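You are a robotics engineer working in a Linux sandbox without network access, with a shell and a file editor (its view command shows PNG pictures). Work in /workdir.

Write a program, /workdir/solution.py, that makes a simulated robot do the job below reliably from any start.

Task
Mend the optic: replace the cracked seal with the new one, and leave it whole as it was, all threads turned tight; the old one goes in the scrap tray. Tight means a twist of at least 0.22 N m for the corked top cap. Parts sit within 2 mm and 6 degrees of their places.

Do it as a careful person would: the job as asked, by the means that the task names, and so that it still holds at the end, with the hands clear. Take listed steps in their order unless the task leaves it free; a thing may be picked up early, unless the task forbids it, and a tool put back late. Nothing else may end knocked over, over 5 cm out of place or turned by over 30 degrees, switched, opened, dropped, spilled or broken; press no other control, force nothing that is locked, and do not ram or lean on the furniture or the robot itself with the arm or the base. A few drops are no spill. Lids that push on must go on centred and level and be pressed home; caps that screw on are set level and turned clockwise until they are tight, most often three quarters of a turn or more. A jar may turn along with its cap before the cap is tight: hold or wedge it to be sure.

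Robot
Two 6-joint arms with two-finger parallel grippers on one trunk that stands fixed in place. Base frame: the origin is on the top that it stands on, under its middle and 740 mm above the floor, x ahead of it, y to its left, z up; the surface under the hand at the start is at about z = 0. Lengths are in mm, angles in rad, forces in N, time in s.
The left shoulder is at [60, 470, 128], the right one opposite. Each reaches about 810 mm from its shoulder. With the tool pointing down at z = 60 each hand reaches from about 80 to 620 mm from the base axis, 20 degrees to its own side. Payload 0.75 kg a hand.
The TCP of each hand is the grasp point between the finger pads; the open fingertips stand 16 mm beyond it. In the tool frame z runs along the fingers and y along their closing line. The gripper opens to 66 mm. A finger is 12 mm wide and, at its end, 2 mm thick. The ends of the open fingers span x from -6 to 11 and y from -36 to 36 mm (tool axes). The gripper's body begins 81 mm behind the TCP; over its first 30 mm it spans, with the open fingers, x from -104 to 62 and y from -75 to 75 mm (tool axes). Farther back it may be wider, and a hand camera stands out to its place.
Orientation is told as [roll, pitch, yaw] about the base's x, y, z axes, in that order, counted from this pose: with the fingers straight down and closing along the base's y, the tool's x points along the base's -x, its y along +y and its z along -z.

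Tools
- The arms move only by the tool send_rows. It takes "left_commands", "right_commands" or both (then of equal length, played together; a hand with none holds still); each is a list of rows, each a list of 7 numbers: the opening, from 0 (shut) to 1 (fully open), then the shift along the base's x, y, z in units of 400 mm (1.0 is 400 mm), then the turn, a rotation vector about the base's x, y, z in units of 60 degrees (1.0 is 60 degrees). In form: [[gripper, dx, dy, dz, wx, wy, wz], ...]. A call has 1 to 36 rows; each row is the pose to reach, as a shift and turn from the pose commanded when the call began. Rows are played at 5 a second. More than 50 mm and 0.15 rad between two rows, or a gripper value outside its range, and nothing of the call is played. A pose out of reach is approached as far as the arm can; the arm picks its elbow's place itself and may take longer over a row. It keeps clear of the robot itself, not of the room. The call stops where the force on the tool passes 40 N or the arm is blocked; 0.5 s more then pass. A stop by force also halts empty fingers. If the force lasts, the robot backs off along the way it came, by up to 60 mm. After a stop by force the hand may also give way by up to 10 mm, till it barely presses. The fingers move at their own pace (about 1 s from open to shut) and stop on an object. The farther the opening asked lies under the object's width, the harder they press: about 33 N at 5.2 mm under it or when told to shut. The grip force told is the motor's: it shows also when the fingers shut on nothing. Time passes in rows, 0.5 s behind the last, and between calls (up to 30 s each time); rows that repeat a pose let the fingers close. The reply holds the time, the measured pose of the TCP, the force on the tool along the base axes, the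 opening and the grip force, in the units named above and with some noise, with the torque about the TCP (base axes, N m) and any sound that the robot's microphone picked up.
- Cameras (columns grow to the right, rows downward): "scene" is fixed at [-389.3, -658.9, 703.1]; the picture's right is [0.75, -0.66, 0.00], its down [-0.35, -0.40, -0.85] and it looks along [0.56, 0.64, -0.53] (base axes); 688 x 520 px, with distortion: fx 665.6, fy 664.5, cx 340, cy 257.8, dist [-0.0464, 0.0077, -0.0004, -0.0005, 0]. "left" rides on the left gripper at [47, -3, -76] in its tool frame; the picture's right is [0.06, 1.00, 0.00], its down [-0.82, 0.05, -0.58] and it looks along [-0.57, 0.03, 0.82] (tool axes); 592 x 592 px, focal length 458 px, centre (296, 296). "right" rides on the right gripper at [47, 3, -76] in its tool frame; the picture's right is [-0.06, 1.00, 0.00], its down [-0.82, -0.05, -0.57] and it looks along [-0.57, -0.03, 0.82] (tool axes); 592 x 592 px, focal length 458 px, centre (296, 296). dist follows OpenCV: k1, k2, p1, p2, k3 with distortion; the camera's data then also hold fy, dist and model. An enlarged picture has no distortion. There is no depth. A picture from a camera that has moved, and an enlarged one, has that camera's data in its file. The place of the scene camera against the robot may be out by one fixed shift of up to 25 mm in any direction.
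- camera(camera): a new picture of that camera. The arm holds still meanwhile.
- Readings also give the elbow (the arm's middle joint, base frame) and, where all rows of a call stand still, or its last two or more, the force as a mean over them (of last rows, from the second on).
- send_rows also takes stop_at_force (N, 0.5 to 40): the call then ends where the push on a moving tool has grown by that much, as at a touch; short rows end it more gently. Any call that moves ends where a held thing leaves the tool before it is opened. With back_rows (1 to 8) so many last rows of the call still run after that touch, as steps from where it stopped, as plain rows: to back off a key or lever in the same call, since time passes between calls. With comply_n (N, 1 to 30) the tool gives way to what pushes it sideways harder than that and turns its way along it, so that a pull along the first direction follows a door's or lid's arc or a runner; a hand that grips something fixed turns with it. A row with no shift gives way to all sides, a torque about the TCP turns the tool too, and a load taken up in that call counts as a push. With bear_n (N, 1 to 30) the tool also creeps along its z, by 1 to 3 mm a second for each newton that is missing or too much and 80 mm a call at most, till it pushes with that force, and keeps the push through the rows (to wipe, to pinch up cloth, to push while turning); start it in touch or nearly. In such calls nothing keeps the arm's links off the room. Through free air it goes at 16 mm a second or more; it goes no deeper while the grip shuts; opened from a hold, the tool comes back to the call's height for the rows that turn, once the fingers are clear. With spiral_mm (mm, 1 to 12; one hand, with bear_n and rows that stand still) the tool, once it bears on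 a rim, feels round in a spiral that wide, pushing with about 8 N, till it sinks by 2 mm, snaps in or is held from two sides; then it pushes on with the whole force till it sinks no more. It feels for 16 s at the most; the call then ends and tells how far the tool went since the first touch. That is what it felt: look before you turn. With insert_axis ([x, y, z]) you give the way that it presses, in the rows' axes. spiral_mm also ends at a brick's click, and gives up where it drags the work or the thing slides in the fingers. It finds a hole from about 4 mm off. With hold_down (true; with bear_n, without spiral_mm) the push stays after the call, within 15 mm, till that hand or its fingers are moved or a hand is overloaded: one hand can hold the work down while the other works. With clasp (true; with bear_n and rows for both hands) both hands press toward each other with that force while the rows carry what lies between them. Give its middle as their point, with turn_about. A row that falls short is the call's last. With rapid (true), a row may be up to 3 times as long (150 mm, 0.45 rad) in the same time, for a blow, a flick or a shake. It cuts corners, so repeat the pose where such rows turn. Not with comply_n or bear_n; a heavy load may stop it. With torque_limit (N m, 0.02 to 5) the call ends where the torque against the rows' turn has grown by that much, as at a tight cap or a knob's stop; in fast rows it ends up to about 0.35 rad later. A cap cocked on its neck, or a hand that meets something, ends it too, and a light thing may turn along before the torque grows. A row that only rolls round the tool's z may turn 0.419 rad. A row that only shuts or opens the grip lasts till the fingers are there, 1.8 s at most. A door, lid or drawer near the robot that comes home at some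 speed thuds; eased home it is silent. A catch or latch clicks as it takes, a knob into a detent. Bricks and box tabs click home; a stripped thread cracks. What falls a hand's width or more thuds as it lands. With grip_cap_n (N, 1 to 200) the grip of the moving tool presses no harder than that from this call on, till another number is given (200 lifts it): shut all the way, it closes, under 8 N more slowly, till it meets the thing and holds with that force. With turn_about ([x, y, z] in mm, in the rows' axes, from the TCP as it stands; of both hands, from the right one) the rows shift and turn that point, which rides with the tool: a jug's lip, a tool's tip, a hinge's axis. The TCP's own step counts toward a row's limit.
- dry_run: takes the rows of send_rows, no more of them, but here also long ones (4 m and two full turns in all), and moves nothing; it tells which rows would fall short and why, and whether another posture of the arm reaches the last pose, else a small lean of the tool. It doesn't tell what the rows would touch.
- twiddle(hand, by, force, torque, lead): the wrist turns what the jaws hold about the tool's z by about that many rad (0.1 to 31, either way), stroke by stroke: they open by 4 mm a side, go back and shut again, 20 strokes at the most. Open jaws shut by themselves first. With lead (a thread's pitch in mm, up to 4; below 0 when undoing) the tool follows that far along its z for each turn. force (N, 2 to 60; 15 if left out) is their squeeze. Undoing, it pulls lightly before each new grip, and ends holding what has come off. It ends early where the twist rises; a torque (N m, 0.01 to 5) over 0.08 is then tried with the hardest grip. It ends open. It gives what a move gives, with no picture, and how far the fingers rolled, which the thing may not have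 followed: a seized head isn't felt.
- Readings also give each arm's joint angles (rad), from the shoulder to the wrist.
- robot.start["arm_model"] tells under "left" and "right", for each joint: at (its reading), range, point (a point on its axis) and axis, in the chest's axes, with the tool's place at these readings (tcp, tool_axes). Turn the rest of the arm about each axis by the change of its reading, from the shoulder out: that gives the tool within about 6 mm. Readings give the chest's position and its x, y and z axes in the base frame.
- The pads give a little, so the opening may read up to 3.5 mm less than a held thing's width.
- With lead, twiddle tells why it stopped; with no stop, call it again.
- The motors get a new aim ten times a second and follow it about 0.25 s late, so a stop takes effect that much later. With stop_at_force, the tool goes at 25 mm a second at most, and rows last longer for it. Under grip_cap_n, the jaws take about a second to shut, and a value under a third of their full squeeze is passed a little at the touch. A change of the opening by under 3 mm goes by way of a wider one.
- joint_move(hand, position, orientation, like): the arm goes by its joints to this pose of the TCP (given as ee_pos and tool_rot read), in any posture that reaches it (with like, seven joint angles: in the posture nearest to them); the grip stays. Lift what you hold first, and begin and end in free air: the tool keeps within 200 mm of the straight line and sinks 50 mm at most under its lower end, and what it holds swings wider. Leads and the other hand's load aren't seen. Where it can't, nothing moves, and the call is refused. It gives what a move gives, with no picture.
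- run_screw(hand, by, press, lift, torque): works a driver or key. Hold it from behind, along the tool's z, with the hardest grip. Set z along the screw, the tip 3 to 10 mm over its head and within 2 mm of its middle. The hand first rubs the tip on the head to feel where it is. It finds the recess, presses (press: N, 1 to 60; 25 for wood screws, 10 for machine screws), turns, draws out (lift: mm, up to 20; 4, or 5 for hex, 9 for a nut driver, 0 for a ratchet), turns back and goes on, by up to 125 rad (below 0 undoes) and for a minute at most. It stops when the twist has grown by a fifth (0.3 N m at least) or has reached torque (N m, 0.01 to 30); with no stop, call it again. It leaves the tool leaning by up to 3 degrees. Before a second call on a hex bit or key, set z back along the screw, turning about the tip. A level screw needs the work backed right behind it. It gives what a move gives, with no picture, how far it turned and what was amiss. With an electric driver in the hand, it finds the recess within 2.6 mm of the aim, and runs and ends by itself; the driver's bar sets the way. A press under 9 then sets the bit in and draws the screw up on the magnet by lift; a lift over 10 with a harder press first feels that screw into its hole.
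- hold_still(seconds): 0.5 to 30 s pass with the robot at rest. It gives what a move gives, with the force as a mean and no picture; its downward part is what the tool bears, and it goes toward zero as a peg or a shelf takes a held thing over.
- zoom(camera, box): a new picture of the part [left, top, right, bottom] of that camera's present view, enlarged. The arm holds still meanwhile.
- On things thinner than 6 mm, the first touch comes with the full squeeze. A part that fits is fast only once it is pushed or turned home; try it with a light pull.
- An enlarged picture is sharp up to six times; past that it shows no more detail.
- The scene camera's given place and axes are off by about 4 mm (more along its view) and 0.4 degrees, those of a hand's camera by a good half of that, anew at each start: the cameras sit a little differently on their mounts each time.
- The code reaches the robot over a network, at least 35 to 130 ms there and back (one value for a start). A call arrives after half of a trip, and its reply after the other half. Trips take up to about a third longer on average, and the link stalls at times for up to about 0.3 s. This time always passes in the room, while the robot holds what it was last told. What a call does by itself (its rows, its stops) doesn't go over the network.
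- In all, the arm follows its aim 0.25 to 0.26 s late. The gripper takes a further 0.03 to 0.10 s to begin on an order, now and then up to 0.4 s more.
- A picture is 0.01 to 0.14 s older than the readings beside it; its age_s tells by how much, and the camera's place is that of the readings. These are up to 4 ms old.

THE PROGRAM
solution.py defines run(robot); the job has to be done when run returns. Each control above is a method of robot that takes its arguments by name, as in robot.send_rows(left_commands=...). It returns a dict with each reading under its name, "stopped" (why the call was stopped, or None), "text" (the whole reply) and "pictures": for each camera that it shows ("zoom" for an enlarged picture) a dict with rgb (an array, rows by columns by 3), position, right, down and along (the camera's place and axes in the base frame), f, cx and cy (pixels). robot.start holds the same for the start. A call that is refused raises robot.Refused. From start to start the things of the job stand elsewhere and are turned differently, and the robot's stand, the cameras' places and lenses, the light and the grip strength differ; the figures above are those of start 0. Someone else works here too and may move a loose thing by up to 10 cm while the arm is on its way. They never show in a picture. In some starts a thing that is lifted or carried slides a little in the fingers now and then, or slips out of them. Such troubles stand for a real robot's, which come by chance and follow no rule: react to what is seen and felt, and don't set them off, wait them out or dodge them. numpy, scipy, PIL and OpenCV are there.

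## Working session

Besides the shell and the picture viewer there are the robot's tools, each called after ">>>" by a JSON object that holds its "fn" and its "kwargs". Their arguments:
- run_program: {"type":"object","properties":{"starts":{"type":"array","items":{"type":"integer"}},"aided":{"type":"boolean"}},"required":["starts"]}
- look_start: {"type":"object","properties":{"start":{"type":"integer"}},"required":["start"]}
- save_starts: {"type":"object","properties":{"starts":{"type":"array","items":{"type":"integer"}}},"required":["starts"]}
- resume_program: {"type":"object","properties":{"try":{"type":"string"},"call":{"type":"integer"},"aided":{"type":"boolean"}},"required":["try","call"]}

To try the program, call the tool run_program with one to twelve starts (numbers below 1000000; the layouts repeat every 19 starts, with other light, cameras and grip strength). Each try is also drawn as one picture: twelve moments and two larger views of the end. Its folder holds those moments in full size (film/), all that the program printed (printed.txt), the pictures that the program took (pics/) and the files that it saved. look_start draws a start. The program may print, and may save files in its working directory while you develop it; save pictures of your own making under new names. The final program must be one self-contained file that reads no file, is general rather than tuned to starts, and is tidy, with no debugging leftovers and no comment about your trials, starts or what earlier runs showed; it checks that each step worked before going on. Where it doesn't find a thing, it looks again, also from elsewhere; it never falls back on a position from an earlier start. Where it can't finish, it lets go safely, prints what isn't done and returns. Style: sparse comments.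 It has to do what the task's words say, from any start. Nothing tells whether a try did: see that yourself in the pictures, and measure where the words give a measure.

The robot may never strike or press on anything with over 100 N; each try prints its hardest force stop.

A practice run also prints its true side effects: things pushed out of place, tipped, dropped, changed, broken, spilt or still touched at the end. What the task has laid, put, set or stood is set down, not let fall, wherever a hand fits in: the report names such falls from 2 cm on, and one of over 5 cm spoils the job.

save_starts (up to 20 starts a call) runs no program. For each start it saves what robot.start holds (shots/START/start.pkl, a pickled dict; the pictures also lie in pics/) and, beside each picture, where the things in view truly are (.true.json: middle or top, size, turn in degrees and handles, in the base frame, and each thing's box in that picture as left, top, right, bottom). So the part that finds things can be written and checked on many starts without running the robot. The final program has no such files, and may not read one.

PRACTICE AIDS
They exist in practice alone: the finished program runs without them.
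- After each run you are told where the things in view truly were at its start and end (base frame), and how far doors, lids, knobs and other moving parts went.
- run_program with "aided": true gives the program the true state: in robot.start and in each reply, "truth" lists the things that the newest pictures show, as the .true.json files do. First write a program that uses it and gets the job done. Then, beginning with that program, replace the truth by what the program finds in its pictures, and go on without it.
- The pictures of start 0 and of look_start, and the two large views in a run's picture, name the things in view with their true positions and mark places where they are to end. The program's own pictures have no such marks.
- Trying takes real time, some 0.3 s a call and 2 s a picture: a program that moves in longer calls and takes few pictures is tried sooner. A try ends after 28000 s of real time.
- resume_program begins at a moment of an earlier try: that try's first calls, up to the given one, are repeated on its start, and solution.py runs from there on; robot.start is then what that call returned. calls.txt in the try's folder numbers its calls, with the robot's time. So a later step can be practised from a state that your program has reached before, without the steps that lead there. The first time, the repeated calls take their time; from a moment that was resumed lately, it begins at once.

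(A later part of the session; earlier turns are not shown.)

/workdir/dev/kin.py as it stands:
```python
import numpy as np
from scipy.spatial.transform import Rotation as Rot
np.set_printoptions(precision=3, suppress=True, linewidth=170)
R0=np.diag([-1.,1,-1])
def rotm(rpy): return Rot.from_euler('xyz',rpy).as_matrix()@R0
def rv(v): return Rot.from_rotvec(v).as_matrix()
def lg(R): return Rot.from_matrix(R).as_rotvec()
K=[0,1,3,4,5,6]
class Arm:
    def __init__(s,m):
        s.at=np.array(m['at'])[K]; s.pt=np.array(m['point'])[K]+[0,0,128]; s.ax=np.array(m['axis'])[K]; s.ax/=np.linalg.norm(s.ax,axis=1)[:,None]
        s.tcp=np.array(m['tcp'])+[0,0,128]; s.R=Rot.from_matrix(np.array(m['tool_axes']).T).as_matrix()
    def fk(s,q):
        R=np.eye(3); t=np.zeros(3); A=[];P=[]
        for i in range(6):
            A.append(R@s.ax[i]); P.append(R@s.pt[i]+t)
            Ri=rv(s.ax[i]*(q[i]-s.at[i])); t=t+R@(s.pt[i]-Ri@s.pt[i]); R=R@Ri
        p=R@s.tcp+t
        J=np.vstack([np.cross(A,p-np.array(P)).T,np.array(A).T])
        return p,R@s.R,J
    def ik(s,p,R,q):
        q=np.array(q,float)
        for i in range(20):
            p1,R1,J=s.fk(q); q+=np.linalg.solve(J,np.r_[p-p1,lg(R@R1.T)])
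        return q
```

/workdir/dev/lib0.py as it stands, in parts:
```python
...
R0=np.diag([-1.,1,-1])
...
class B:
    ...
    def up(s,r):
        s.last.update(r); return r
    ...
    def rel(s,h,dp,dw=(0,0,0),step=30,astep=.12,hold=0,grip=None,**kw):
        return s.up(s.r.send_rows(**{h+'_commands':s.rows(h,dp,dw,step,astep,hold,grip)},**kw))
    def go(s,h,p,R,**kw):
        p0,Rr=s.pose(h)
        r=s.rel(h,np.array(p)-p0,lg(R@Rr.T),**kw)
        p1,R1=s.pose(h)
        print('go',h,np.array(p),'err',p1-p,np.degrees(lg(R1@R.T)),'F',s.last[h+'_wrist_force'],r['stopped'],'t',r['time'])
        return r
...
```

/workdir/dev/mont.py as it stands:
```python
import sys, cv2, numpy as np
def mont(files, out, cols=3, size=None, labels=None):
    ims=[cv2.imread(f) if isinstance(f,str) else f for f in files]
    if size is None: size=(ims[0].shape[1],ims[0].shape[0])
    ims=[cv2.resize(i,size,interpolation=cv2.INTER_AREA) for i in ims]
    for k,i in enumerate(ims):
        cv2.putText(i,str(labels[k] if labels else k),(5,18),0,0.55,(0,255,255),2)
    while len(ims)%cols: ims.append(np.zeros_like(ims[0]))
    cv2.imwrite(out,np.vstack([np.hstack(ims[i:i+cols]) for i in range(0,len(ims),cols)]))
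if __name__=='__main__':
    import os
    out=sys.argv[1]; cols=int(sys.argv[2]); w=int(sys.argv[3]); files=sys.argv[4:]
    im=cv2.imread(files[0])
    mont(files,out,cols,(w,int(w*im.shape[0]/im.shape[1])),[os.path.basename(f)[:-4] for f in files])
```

View /workdir/dev/m.png

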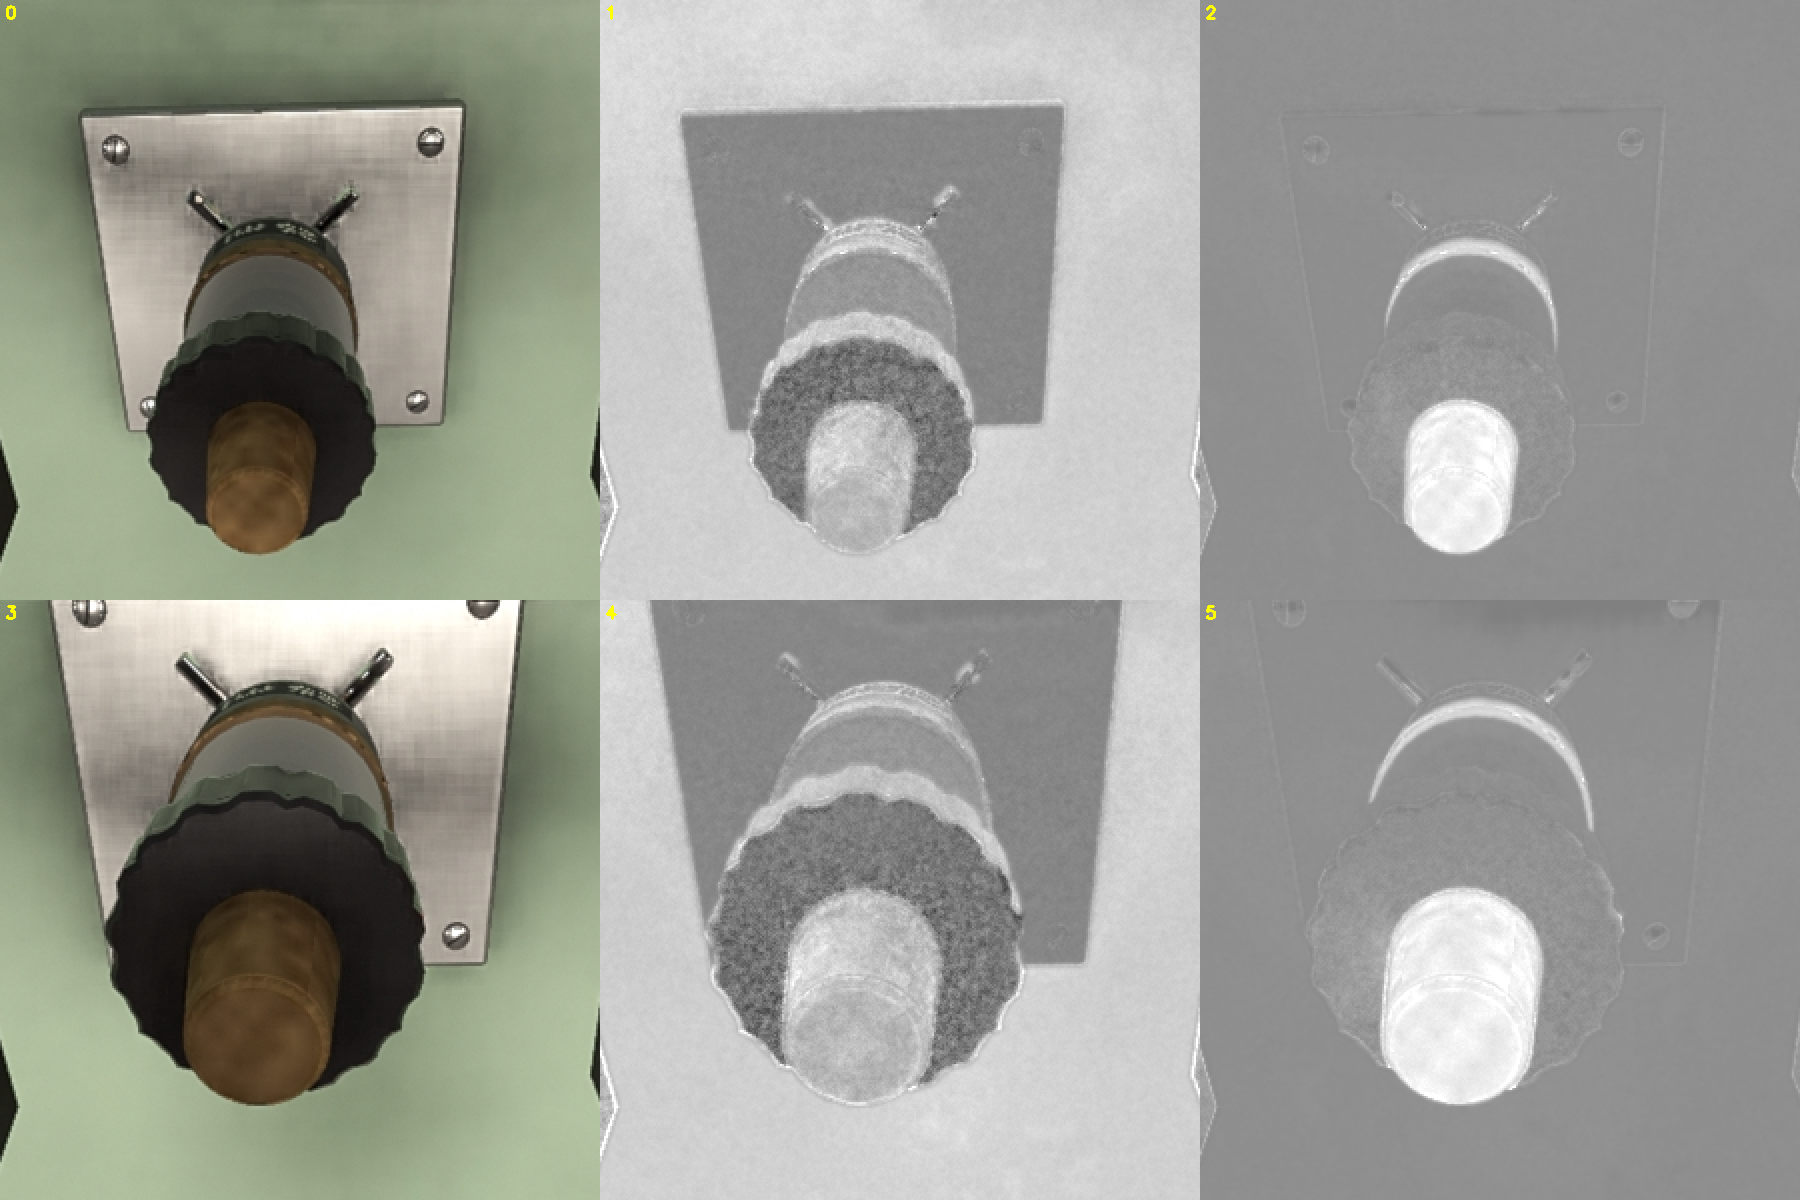

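```bash
cd /workdir; cat > dev/vis0.py <<'E'
import numpy as np, cv2
from scipy.spatial.transform import Rotation as Rot
def rv(v): return Rot.from_rotvec(v).as_matrix()
def lg(R): return Rot.from_matrix(R).as_rotvec()
def unit(v): return v/np.linalg.norm(v,axis=-1,keepdims=True)
def pose(R=np.eye(3),p=(0,0,0)):
    T=np.eye(4); T[:3,:3]=R; T[:3,3]=p; return T
inv=np.linalg.inv
def xf(T,P): return np.asarray(P,float)@T[:3,:3].T+T[:3,3]
class View:
    def __init__(s,pic):
        s.T=pose(Rot.from_matrix(np.array([pic['right'],pic['down'],pic['along']]).T).as_matrix(),pic['position'])
        s.f=pic['f']; s.c=np.array([pic['cx'],pic['cy']])-0.5
        s.rgb=pic['rgb']
        a=np.log(cv2.GaussianBlur(s.rgb.astype(np.float32),(0,0),0.7)+8)
        s.F=np.dstack([a.mean(2),a[...,1]-(a[...,0]+a[...,2])/2,a[...,0]-a[...,2]])
    def px(s,Pc): return s.f*Pc[...,:2]/Pc[...,2:]+s.c
DARK=(2.,0,0); METAL=(0,10.,0); BROWN=(0,0,-3.); BLUE=(0,0,3.)
def ring(r,z,w,C,side=0,n=48):
    a=np.arange(n)*2*np.pi/n; N=np.c_[np.cos(a),np.sin(a),0*a]; P=N*r+[0,0,z]
    T=np.c_[-N[:,1],N[:,0],0*a]
    face=np.sum(unit((C-P)[:,:2])*N[:,:2],1)
    k=face*side>=0
    return np.c_[P,T,N,np.tile(w,(n,1))][k]
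def flanks(r0,z0,r1,z1,w,C,n=6):
    k=(r0+(r1-r0)*(C[2]-z0)/(z1-z0))/np.hypot(*C[:2]); out=[np.zeros((0,12))]
    if abs(k)<1:
        t=(np.arange(n)[:,None]+.5)/n
        for sg in (-1,1):
            a=np.arctan2(C[1],C[0])+sg*np.arccos(k); N=np.array([np.cos(a),np.sin(a),0])
            out.append(line(N*r0+[0,0,z0],N*r1+[0,0,z1],N,w,n))
    return np.vstack(out)
def line(a,b,N,w,n):
    a,b=np.array(a,float),np.array(b,float); t=(np.arange(n)[:,None]+.5)/n
    return np.c_[a+t*(b-a),np.tile(np.r_[unit(b-a),N,w],(n,1))]
def outline(r0,z0,r1,z1,w,C,n=48):
    return np.vstack([ring(r0,z0,w,C,1,n),ring(r1,z1,w,C,-1,n),flanks(r0,z0,r1,z1,w,C)])
def plate(C,x0=-39.2,x1=59.2,y=54.2,z=6):
    return np.vstack([line([x0,-y+3,z],[x0,y-3,z],[-1,0,0],METAL,30),line([x1,-y+3,z],[x1,y-3,z],[1,0,0],METAL,30),
      line([x0+3,y,z],[x1-3,y,z],[0,1,0],METAL,30),line([x0+3,-y,z],[x1-3,-y,z],[0,-1,0],METAL,30)])
def hidden(P,C,solids):
    h=np.zeros(len(P),bool)
    for x,y,r,z0,z1 in solids:
        for z in np.linspace(z0,z1,6):
            t=(z-P[:,2])/(C[2]-P[:,2]); Q=P+t[:,None]*(C-P)
            h|=(z>P[:,2]+.5)&(t<1)&(np.hypot(Q[:,0]-x,Q[:,1]-y)<r)
    return h
def search(v,T,E,reach):
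    P=xf(T,E[:,:3]); u=v.px(P); t=unit(v.px(P+E[:,3:6]@T[:3,:3].T*.01)-u); n=np.c_[-t[:,1],t[:,0]]
    n*=np.sign(np.sum(n*(v.px(P+E[:,6:9]@T[:3,:3].T*.01)-u),1))[:,None]
    s=np.arange(-reach-1,reach+1.01,.5)
    prof=0
    for o in (-1.5,0,1.5):
        q=(u[:,None]+o*t[:,None]+s[None,:,None]*n[:,None]).astype(np.float32)
        prof=prof+np.einsum('ijk,ik->ij',cv2.remap(v.F,q[...,0],q[...,1],cv2.INTER_LINEAR,borderMode=cv2.BORDER_REPLICATE),E[:,9:])/3
    g=prof[:,4:]-prof[:,:-4]; s=s[2:-2]
    i=np.clip(np.argmax(np.minimum(g,1.5)*np.exp(-.5*(s/reach)**2)+.05*g,1),1,len(s)-2); r=np.arange(len(E))
    for _ in range(3): i=np.clip(i+np.where(g[r,i+1]>g[r,i],1,np.where(g[r,i-1]>g[r,i],-1,0)),1,len(s)-2)
    a,b,c=g[r,i-1],g[r,i],g[r,i+1]
    d=s[i]+.5*np.clip(.5*(a-c)/np.minimum(a-2*b+c,-1e-6),-1,1)
    H,W=v.F.shape[:2]
    ok=(u[:,0]>3)&(u[:,0]<W-4)&(u[:,1]>3)&(u[:,1]<H-4)&(P[:,2]>0)
    return P,u,n,d,np.clip(b/.4,0,1)**2*ok,ok
def fit(v,T,model,sig=(20,20,20,.1,.1,.1),pivot=(0,0,0),reaches=(30,20,12,8,5,3,3),dbg=None):
    T0=T.copy(); x=np.zeros(6); pv=np.array(pivot,float)
    for reach in reaches:
        E=model(inv(T)[:3,3]); P,u,n,d,w,ok=search(v,T,E,reach); tgt=u+n*d[:,None]
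        for it in range(4):
            P=xf(T,E[:,:3]); e=np.sum((tgt-v.px(P))*n,1)
            gp=np.c_[n*v.f/P[:,2:],-np.sum(n*P[:,:2],1)*v.f/P[:,2]**2]@T0[:3,:3]
            J=np.c_[gp,np.cross(xf(inv(T0),P)-pv-x[:3],gp)]
            ww=w/(1+(e/(max(.7,reach/(2+2*it))))**2)**1.5
            A=J.T@(J*ww[:,None])+np.diag(4/np.square(sig))
            x+=np.linalg.solve(A,J.T@(ww*e)-4*x/np.square(sig))
            R=rv(x[3:]); T=T0@pose(R,x[:3]+pv-R@pv)
    good=(np.abs(e)<1.5)&(w>.3)
    if dbg is not None:
        k=2; im=cv2.resize(v.rgb[...,::-1].copy(),None,fx=k,fy=k,interpolation=cv2.INTER_CUBIC)
        for a,g_ in zip(v.px(P)[ok],good[ok]): cv2.circle(im,tuple(int(z) for z in ((a+.5)*k-.5)*16),20,(0,255,0) if g_ else (0,0,255),-1,cv2.LINE_AA,4)
        dbg.append(im)
    return T,good.sum()/max(1,ok.sum()),np.sqrt(np.diag(inv(A)))*2,(E,e,good)
def whole(C):
    E=np.vstack([plate(C),outline(22.2,120,22.2,136,DARK,C),outline(10.5,136,8.8,160,BROWN,C),ring(20,46,DARK,C,1),ring(20.5,70,BROWN,C,1)])
    return E[~hidden(E[:,:3],C,[(0,0,19.8,46,120),(0,0,21,120,136),(0,0,8.5,136,160),(44,0,15,6,60),(28,0,14,48,60)])]
E
cat > dev/a2.py <<'E'
import pickle,sys; sys.path.insert(0,'dev')
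from kin import *
from vis0 import *
from mont import mont
np.set_printoptions(precision=2, suppress=True, linewidth=170)
L=pickle.load(open('runs/005_start12/log.pkl','rb'))
O=pose(np.eye(3),[140,-40,0]); dbg=[]
for tag,rd,r in L:
    if r is None: continue
    v=View(r['pictures']['right'])
    T,sc,sd,(E,e,g)=fit(v,inv(v.T)@O,whole,pivot=(0,0,100),dbg=dbg)
    Hr=pose(rotm(rd['right_tool_rot']),rd['right_ee_pos'])
    Ht=O@inv(T)@inv(v.T)@Hr
    print(Hr[:3,3],np.round(rd['right_tool_rot'][2],2),'true-read',Ht[:3,3]-Hr[:3,3],np.degrees(lg(Ht[:3,:3]@Hr[:3,:3].T)),'%.2f'%sc,sd[:3],np.degrees(sd[3:]),rd['right_wrist_force'])
mont([d[:700,250:950] for d in dbg[7:13]],'dev/m.png',3)
E
python3 dev/a2.py
```

```text
[108.  -33.6 208.4] 0.0 true-read [-2.64  8.67 -0.53] [ 0.61 -2.54  2.  ] 0.79 [0.33 0.15 0.62] [0.09 0.17 0.25] [2.6, 13.4, 2.9]
[114.8 -36.  208. ] 0.0 true-read [-2.71  8.4  -0.61] [ 0.59 -2.63  2.06] 0.80 [0.3  0.14 0.63] [0.09 0.17 0.26] [0.3, 4.0, -1.3]
[ 98.9 -35.3 209.3] 0.0 true-read [-2.5   8.74 -0.64] [ 0.66 -2.49  2.09] 0.79 [0.37 0.15 0.63] [0.09 0.19 0.27] [2.3, 8.7, -0.1]
[106.4 -31.  220.8] 0.0 true-read [-2.58  8.21 -0.49] [ 0.67 -2.65  1.91] 0.81 [0.33 0.16 0.67] [0.09 0.17 0.27] [-0.3, -12.5, -5.8]
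[106.1 -42.8 208.7] 0.0 true-read [-2.53  8.61 -0.71] [ 0.57 -2.59  2.15] 0.79 [0.34 0.13 0.63] [0.09 0.18 0.26] [1.2, 12.4, 4.5]
[106.6 -39.2 226.3] -0.0 true-read [-2.89  8.68 -0.42] [ 0.61 -2.7   2.02] 0.83 [0.34 0.14 0.71] [0.1  0.18 0.26] [-1.2, -9.8, -6.4]
[107.  -37.6 210.2] 0.0 true-read [-2.81  8.65 -0.48] [ 0.62 -2.57  2.05] 0.81 [0.35 0.14 0.64] [0.09 0.18 0.27] [1.0, 4.8, 4.6]
[128.7 -13.7 223.4] -1.2 true-read [-2.12 10.67  1.75] [ 0.19 -3.23  2.01] 0.79 [0.15 0.43 1.  ] [0.23 0.14 0.31] [-0.8, -13.0, -6.3]
[118.1 -18.5 205.9] -0.62 true-read [-4.17 10.71  1.22] [ 0.12 -3.27  2.12] 0.71 [0.32 0.38 0.94] [0.23 0.2  0.28] [3.1, 14.2, 5.1]
[109.7 -38.6 222.2] 0.0 true-read [-3.01  8.34 -0.92] [ 0.64 -2.76  1.97] 0.80 [0.3  0.13 0.67] [0.09 0.16 0.26] [1.6, 13.5, 4.6]
[113.1 -57.3 221.9] 0.61 true-read [-2.96  8.4  -1.05] [ 0.22 -2.78  1.96] 0.79 [0.27 0.17 0.69] [0.11 0.15 0.28] [1.3, 13.4, 3.9]
[128.5 -68.  220.7] 1.2 true-read [-3.8   6.11 -0.73] [ 0.27 -3.18  2.11] 0.79 [0.15 0.28 0.81] [0.17 0.12 0.3 ] [1.0, 10.4, 2.1]
[138.5 -70.4 219. ] 1.57 true-read [-2.93  5.12  0.21] [ 0.19 -3.27  2.23] 0.83 [0.1  0.35 0.83] [0.2  0.1  0.28] [1.5, 11.8, 3.8]
[113.9 -46.  230.8] 0.0 true-read [-3.06  8.77 -0.32] [ 0.56 -2.74  1.98] 0.78 [0.32 0.13 0.74] [0.1  0.17 0.26] [-0.3, -12.2, -5.8]
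[108.5 -38.5 260.5] 0.0 true-read [-3.98  8.78 -1.12] [ 0.52 -3.    1.65] 0.88 [0.29 0.14 0.83] [0.1  0.15 0.27] [-1.1, -11.7, -7.3]
[109.  -40.2 299.8] -0.0 true-read [-5.1   9.03 -1.39] [ 0.54 -3.03  1.25] 0.87 [0.28 0.14 0.98] [0.11 0.14 0.29] [-2.1, -12.6, -9.4]
[111.2 -37.  177.9] -0.0 true-read [-2.63  8.51 -0.5 ] [ 0.59 -2.45  2.17] 0.77 [0.33 0.14 0.49] [0.09 0.18 0.25] [1.7, 12.3, 2.9]
```

View /workdir/dev/m.png

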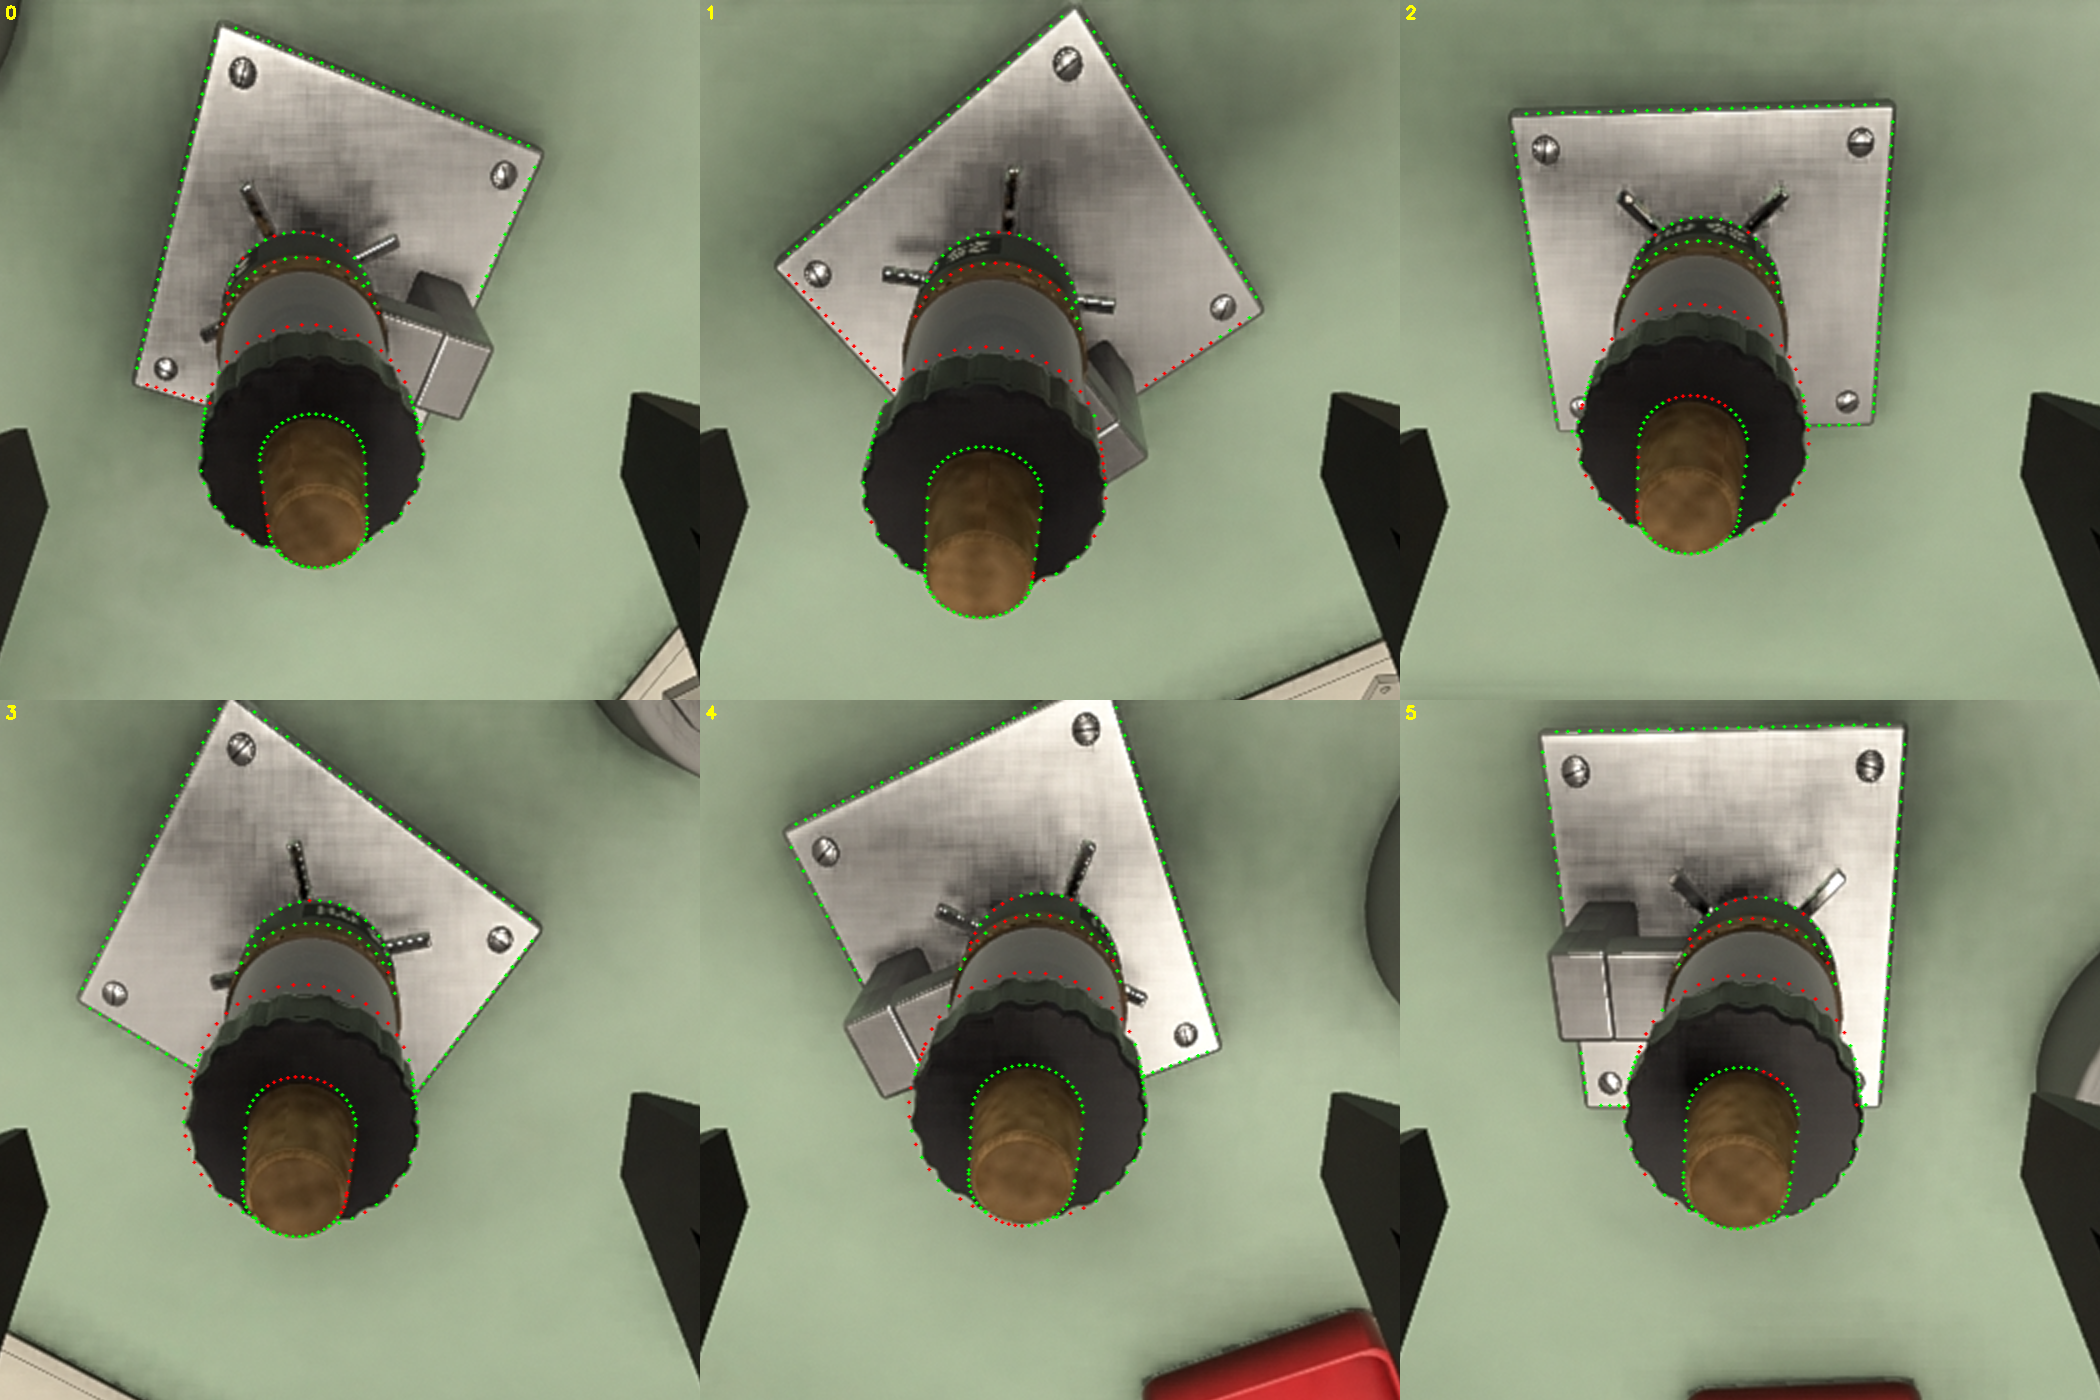

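```bash
cd /workdir; cat > dev/e4.py <<'E'
def run(robot):
    b=B(robot); rng=np.random.default_rng(1); rec=[]
    for h,sg in (('left',1),('right',-1)):
        for base in ([150,90*sg,240],[150,300*sg,100],[170,-10*sg,260]):
            c=np.array(base,float); Rc=rotm([0,0,0])
            if base[2]==100: b.go(h,[150,300*sg,280],Rc)
            if base[2]==260: b.go(h,[150,300*sg,280],Rc)
            b.up(robot.joint_move(hand=h,position=base,orientation=[0,0,0]))
            for i in range(14):
                n=np.array(base)+rng.uniform(-20,20,3); Rn=rv(rng.uniform(-.06,.06,3))@R0
                r=b.rel(h,n-c,lg(Rn@Rc.T),step=[30,6][i%2],hold=[0,3][i//2%2]); c=n; Rc=Rn
                rec.append((h,i,c,Rc,{k:v for k,v in r.items() if k.startswith(h) or k=='time'}))
        print(r['text'])
        b.go(h,[200,350*sg,330],Rc)
    pickle.dump((robot.start['arm_model'],rec),open('rec.pkl','wb'))
E
cat dev/lib0.py dev/e4.py > solution.py
```

```text
(no output)
```

>>> {"fn": "run_program", "kwargs": {"starts": [12,1]}}

```text
start 12: the program ran to its end; ended at 149 s after 96 calls; force stops 0; side effects: none; picture: runs/006_start12/film.png
truly, at the start (base frame, mm): seal middle [3.0, -271.0, 6.0], turned -155.0 degrees; sight tube middle [140.0, -40.0, 99.0], turned -90.0 degrees; corked top cap middle [140.0, -40.0, 140.0], turned -90.0 degrees; cracked seal middle [140.0, -40.0, 76.0], turned -90.0 degrees; scrap tray top [120.0, 210.0, 4.0], turned -86.0 degrees; leaflet middle [434.0, -154.0, 133.0], turned -94.0 degrees
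truly, at the end (base frame, mm): seal middle [3.0, -271.0, 6.0], turned -155.0 degrees; sight tube middle [140.0, -40.0, 99.0], turned -90.0 degrees; corked top cap middle [140.0, -40.0, 140.0], turned -90.0 degrees; cracked seal middle [140.0, -40.0, 76.0], turned -90.0 degrees; scrap tray top [120.0, 210.0, 4.0], turned -86.0 degrees; scrap tray middle [120.0, 210.0, 14.0], turned -86.0 degrees; leaflet middle [434.0, -154.0, 133.0], turned -94.0 degrees
go left [150 300 280] err [ 1.9  2.9 10. ] [-0.92 -0.11 -0.23] F [1.3, -5.2, 3.5] None t 25.1
go left [150 300 280] err [-1.3  1.2  0.4] [-0.57 -0.06  0.29] F [-1.3, 3.3, -5.1] None t 49.5
time: 74.2
left_ee_pos: [155.2, -21.1, 250.7]
left_tool_rot: [0.047, -0.025, -0.07]
left_wrist_force: [-3.3, 14.5, -5.6]
left_moment: [-0.16, -0.08, 0.0]
left_width: 66.0
left_finger_force: 0.0
left_joint angles: [1.393, 0.693, 0.0, 0.433, -0.04, 2.056, 1.306]
left_elbow: [100.1, 234.9, 319.6]
right_ee_pos: [299.5, -292.0, 312.1]
right_tool_rot: [0.0, 0.006, 0.002]
right_wrist_force: [0.0, 0.6, -0.1]
right_moment: [0.0, 0.02, 0.01]
right_width: 66.2
right_finger_force: 0.1
right_joint angles: [0.637, -0.164, 0.0, 1.471, 0.003, 1.84, 0.637]
right_elbow: [70.6, -465.7, 433.8]
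left joints allow a turn about the tool's z of: [4.363, -1.745]
chest position: [0.2, -0.1, 128.0]
chest axes: [[1.0, 0.0, 0.0], [0.0, 1.0, 0.0], [0.0, 0.0, 1.0]]
go left [200 350 330] err [ 2.1 -3.9  4.7] [-0.19  0.34 -0.12] F [3.9, -3.6, 4.6] None t 77.4
go right [ 150 -300  280] err [-0.6  5.9  3.7] [0.11 0.4  0.52] F [3.0, 5.7, 5.1] None t 101.1
go right [ 150 -300  280] err [-1.4 -1.8 -1.2] [ 0.92 -0.12 -0.51] F [-2.0, -4.3, -6.2] None t 124.2
time: 145.8
left_ee_pos: [199.7, 350.2, 335.0]
left_tool_rot: [0.012, 0.019, -0.054]
left_wrist_force: [-0.2, -0.2, -0.1]
left_moment: [-0.02, -0.02, 0.0]
left_width: 66.0
left_finger_force: 0.1
left_joint angles: [0.707, -0.49, 0.0, 1.672, 0.003, 1.983, 0.653]
left_elbow: [-7.2, 529.1, 421.0]
right_ee_pos: [163.8, 14.2, 233.3]
right_tool_rot: [-0.021, 0.019, 0.063]
right_wrist_force: [-5.3, -16.8, -7.5]
right_moment: [0.26, -0.02, 0.01]
right_width: 66.2
right_finger_force: 0.1
right_joint angles: [1.354, 0.572, 0.0, 0.712, 0.014, 1.885, 1.295]
right_elbow: [105.3, -262.1, 347.5]
right joints allow a turn about the tool's z of: [1.745, -4.189]
chest position: [0.2, -0.1, 128.0]
chest axes: [[1.0, 0.0, 0.0], [0.0, 1.0, 0.0], [0.0, 0.0, 1.0]]
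go right [ 200 -350  330] err [4.2 4.6 0.8] [0.08 0.23 0.11] F [4.2, 4.4, 5.1] None t 149.0

start 1: the program ran to its end; ended at 153 s after 96 calls; force stops 0; side effects: none; picture: runs/006_start1/film.png
truly, at the start (base frame, mm): seal middle [170.0, -120.0, 6.0], turned -169.0 degrees; sight tube middle [140.0, 60.0, 99.0], turned -90.0 degrees; corked top cap middle [140.0, 60.0, 140.0], turned -90.0 degrees; cracked seal middle [140.0, 60.0, 76.0], turned -90.0 degrees; scrap tray middle [120.0, 310.0, 14.0], turned -86.0 degrees; leaflet middle [450.0, 59.0, 133.0], turned -93.0 degrees
truly, at the end (base frame, mm): seal middle [170.0, -120.0, 6.0], turned -169.0 degrees; sight tube middle [140.0, 60.0, 99.0], turned -90.0 degrees; corked top cap middle [140.0, 60.0, 140.0], turned -90.0 degrees; cracked seal middle [140.0, 60.0, 76.0], turned -90.0 degrees; scrap tray middle [120.0, 310.0, 14.0], turned -86.0 degrees
go left [150 300 280] err [0.6 0.2 9. ] [-1.03  0.   -0.11] F [1.9, -5.7, 3.5] None t 25.9
go left [150 300 280] err [ 0.   2.4 -1.4] [-0.57 -0.4   0.51] F [-0.5, 4.0, -5.4] None t 50.9
time: 75.9
left_ee_pos: [154.9, -21.8, 250.3]
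left_tool_rot: [0.053, -0.023, -0.072]
left_wrist_force: [-1.1, 1.8, 0.4]
left_moment: [0.18, -0.02, 0.06]
left_width: 66.0
left_finger_force: 0.1
left_joint angles: [1.395, 0.714, 0.0, 0.394, -0.038, 2.079, 1.304]
left_elbow: [105.2, 232.0, 314.6]
right_ee_pos: [300.2, -469.8, 326.2]
right_tool_rot: [0.002, 0.007, 0.002]
right_wrist_force: [-0.4, 0.0, -0.1]
right_moment: [0.02, 0.0, -0.03]
right_width: 66.1
right_finger_force: 0.0
right_joint angles: [0.0, -0.337, 0.0, 1.585, 0.002, 1.901, -0.002]
right_elbow: [15.7, -466.6, 430.7]
left joints allow a turn about the tool's z of: [4.363, -1.745]
chest position: [0.0, -0.1, 127.9]
chest axes: [[1.0, 0.0, 0.0], [0.0, 1.0, 0.0], [0.0, 0.0, 1.0]]
go left [200 350 330] err [ 5.8 -4.3  4.9] [-0.59  0.48 -0.  ] F [4.0, -3.7, 4.6] None t 79.2
go right [ 150 -300  280] err [-0.3  6.4  0.3] [-0.    0.29  0.63] F [1.8, 4.6, 3.7] None t 104.0
go right [ 150 -300  280] err [-1.8 -2.1 -1.2] [ 0.92 -0.23 -0.51] F [-1.6, -4.2, -5.8] None t 127.7
time: 150.1
left_ee_pos: [202.9, 349.3, 335.9]
left_tool_rot: [0.003, 0.021, -0.052]
left_wrist_force: [1.0, -0.2, 0.5]
left_moment: [-0.02, -0.02, 0.01]
left_width: 66.0
left_finger_force: 0.1
left_joint angles: [0.691, -0.482, 0.0, 1.662, 0.01, 1.981, 0.642]
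left_elbow: [-7.6, 525.1, 422.1]
right_ee_pos: [165.4, 12.6, 235.6]
right_tool_rot: [-0.024, 0.017, 0.066]
right_wrist_force: [-4.2, -14.8, -6.7]
right_moment: [0.18, 0.0, -0.03]
right_width: 66.1
right_finger_force: 0.1
right_joint angles: [1.353, 0.574, 0.0, 0.702, 0.01, 1.894, 1.288]
right_elbow: [108.7, -264.5, 348.0]
right joints allow a turn about the tool's z of: [1.745, -4.189]
chest position: [0.0, -0.1, 127.9]
chest axes: [[1.0, 0.0, 0.0], [0.0, 1.0, 0.0], [0.0, 0.0, 1.0]]
go right [ 200 -350  330] err [2.9 4.7 3.6] [ 0.32  0.06 -0.11] F [3.8, 4.2, 5.0] None t 153.3
```

```bash
cd /workdir; python3 -c "import matplotlib; print(matplotlib.__version__)"; cat > dev/plot.py <<'E'
import cv2,numpy as np
def scatter(series,title='',size=(330,260),xl=None,yl=None):
    W,H=size; im=np.full((H,W,3),255,np.uint8)
    X=np.concatenate([s[0] for s in series]); Y=np.concatenate([s[1] for s in series])
    x0,x1=xl or (X.min(),X.max()); y0,y1=yl or (Y.min(),Y.max())
    f=lambda x,y:(int(10+(x-x0)/(x1-x0+1e-9)*(W-20)),int(H-20-(y-y0)/(y1-y0+1e-9)*(H-45)))
    cv2.line(im,f(x0,0),f(x1,0),(200,200,200)); cv2.line(im,f(0,y0),f(0,y1),(200,200,200))
    cols=[(255,0,0),(0,160,0),(0,0,255),(0,0,0),(200,0,200),(0,180,220)]
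    for k,s in enumerate(series):
        for x,y in zip(s[0],s[1]): cv2.circle(im,f(x,y),2,cols[k%6],-1)
    cv2.putText(im,f'{title} y[{y0:.3g},{y1:.3g}]',(3,14),0,.42,(0,0,0)); cv2.putText(im,f'x[{x0:.3g},{x1:.3g}]',(3,H-4),0,.42,(0,0,0))
    cv2.rectangle(im,(0,0),(W-1,H-1),(100,100,100))
    return im
E
cat > dev/a3.py <<'E'
import pickle,sys; sys.path.insert(0,'dev')
from kin import *
from plot import *
rows=[]
for s in (12,1):
    M,rec=pickle.load(open(f'runs/006_start{s}/rec.pkl','rb'))
    for h in ('left','right'):
        A=Arm(M[h]); D=[]
        for hh,i,c,Rc,r in rec:
            if hh!=h: continue
            q=np.array(r[h+'_joint angles'])[K]; q=A.ik(np.array(r[h+'_ee_pos']),rotm(r[h+'_tool_rot']),q); qc=A.ik(c,Rc,q)
            J=A.fk(q)[2]; tau=J.T@np.r_[np.array(r[h+'_wrist_force'])/1000,r[h+'_moment']]
            D.append((i,qc-q,tau,q))
        e=np.array([d[1] for d in D])*1000; t=np.array([d[2] for d in D]); q=np.array([d[3] for d in D]); g=np.arange(len(D))//14
        dq=np.r_[np.zeros((1,6)),np.diff(q,axis=0)]*1000; ok=np.array([d[0]>0 for d in D])
        for j in range(6):
            X=np.c_[t[:,j],np.eye(3)[g]]; co=np.linalg.lstsq(X,e[:,j],rcond=None)[0]
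            print(s,h,j,'mrad/Nm,bias',co,'res',np.std(X@co-e[:,j]).round(2),'band+',[np.round(np.median(e[(g==k)&ok&(dq[:,j]>3),j]),1) for k in range(3)],'band-',[np.round(np.median(e[(g==k)&ok&(dq[:,j]<-3),j]),1) for k in range(3)])
        if s==12:
            rows.append(np.hstack([scatter([(t[g==k,j],e[g==k,j]) for k in range(3)],f'{h} j{j} e vs tau') for j in range(6)]))
        rows.append(np.hstack([scatter([(dq[(g==k)&ok,j],e[(g==k)&ok,j]) for k in range(3)],f'{s}{h} j{j} e vs dq') for j in range(6)]))
cv2.imwrite('dev/m.png',np.vstack(rows))
E
python3 dev/a3.py 2>&1 | sed 's/np.float64//g'
```

```text
12 left 0 mrad/Nm,bias [-12.849   0.197  -2.694 -19.556] res 6.58 band+ [(4.7), (-2.6), (-22.7)] band- [(-3.4), (-4.8), (-26.6)]
12 left 1 mrad/Nm,bias [ 20.332 -22.219  -6.367 -14.938] res 56.93 band+ [(-1.0), (0.5), (2.9)] band- [(-33.6), (-16.0), (8.4)]
12 left 2 mrad/Nm,bias [  3.132  -5.469  -4.672 -30.772] res 166.63 band+ [(-1.3), (1.8), (-131.6)] band- [(-17.4), (-12.6), (-95.1)]
12 left 3 mrad/Nm,bias [188.553   1.432  -2.093 -82.415] res 244.98 band+ [(2.7), (1.3), (45.8)] band- [(-0.9), (-1.1), (37.8)]
12 left 4 mrad/Nm,bias [-10.73   -3.889  -2.574   5.554] res 106.16 band+ [(5.8), (4.1), (77.5)] band- [(1.4), (-7.5), (70.2)]
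12 left 5 mrad/Nm,bias [2468.479    9.809   -0.788  115.027] res 234.37 band+ [(4.0), (-3.5), (8.0)] band- [(-3.1), (-4.0), (-3.4)]
12 right 0 mrad/Nm,bias [-8.298 -1.768 -1.063 -2.588] res 4.66 band+ [(2.0), (1.4), (2.5)] band- [(-3.4), (-4.2), (-3.7)]
12 right 1 mrad/Nm,bias [ -67.372   -3.446    1.021 -365.891] res 930.38 band+ [(-1.4), (2.5), (5.6)] band- [(-39.6), (-21.5), (-6.5)]
12 right 2 mrad/Nm,bias [ 48.121  -2.974  -3.087 674.545] res 1860.95 band+ [(2.5), (4.6), (-91.3)] band- [(-14.7), (-15.0), (-34.3)]
12 right 3 mrad/Nm,bias [-25.067  -0.717  -0.497 -23.126] res 19.14 band+ [(4.1), (2.4), (4.1)] band- [(-4.2), (-6.2), (-19.0)]
12 right 4 mrad/Nm,bias [ -59.858  -11.136  -15.726 -308.955] res 922.37 band+ [(4.8), (5.3), (20.7)] band- [(-4.9), (-6.7), (66.2)]
12 right 5 mrad/Nm,bias [-1184.88      0.67     -8.174  -462.549] res 938.82 band+ [(-0.9), (3.7), (16.6)] band- [(-4.3), (-4.4), (-5.3)]
1 left 0 mrad/Nm,bias [ -7.691   0.298   0.764 -17.803] res 6.69 band+ [(2.8), (4.7), (-21.7)] band- [(-2.9), (-3.3), (-26.5)]
1 left 1 mrad/Nm,bias [ 18.921 -23.915  -7.954  20.631] res 25.28 band+ [(-0.5), (1.7), (44.0)] band- [(-36.7), (-19.8), (-1.4)]
1 left 2 mrad/Nm,bias [  -4.937   -8.69    -4.613 -126.052] res 47.75 band+ [(-1.2), (3.4), (-116.8)] band- [(-15.5), (-11.2), (-168.5)]
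1 left 3 mrad/Nm,bias [-1.151 -0.46  -0.307 33.852] res 10.56 band+ [(2.3), (1.1), (45.0)] band- [(-3.3), (-2.1), (34.6)]
1 left 4 mrad/Nm,bias [ 2.388  0.918 -0.277 66.875] res 25.97 band+ [(4.9), (2.7), (88.4)] band- [(-3.6), (-6.0), (59.8)]
1 left 5 mrad/Nm,bias [-36.35    0.722   1.722   5.68 ] res 6.02 band+ [(4.0), (4.5), (5.4)] band- [(-2.2), (-1.4), (1.2)]
1 right 0 mrad/Nm,bias [8275.452  525.687   61.471 4303.067] res 8542.69 band+ [(3.3), (4.4), (3.5)] band- [(-4.1), (-6.3), (-2.9)]
1 right 1 mrad/Nm,bias [-5451.273  1682.836   988.28  -7131.706] res 15315.71 band+ [(1.1), (1.7), (-8.0)] band- [(-38.6), (-18.4), (-4.5)]
1 right 2 mrad/Nm,bias [ 50.64   -6.638   1.13  722.761] res 1422.3 band+ [(1.5), (2.3), (-4.1)] band- [(-17.0), (-13.0), (-4.4)]
1 right 3 mrad/Nm,bias [167.022   4.767   3.385  33.211] res 108.8 band+ [(4.3), (3.5), (3.5)] band- [(-2.4), (-2.0), (-3.8)]
1 right 4 mrad/Nm,bias [1462.798  297.608  502.987 4902.312] res 10101.19 band+ [(6.0), (2.5), (22.1)] band- [(-4.9), (-5.6), (0.9)]
1 right 5 mrad/Nm,bias [-68404.397    126.752   -253.811  -6719.597] res 14445.53 band+ [(0.9), (5.3), (8.3)] band- [(-3.9), (-2.6), (-0.4)]Traceback (most recent call last):
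  File "<string>", line 1, in <module>
    import matplotlib; print(matplotlib.__version__)
    ^^^^^^^^^^^^^^^^^
ModuleNotFoundError: No module named 'matplotlib'
```

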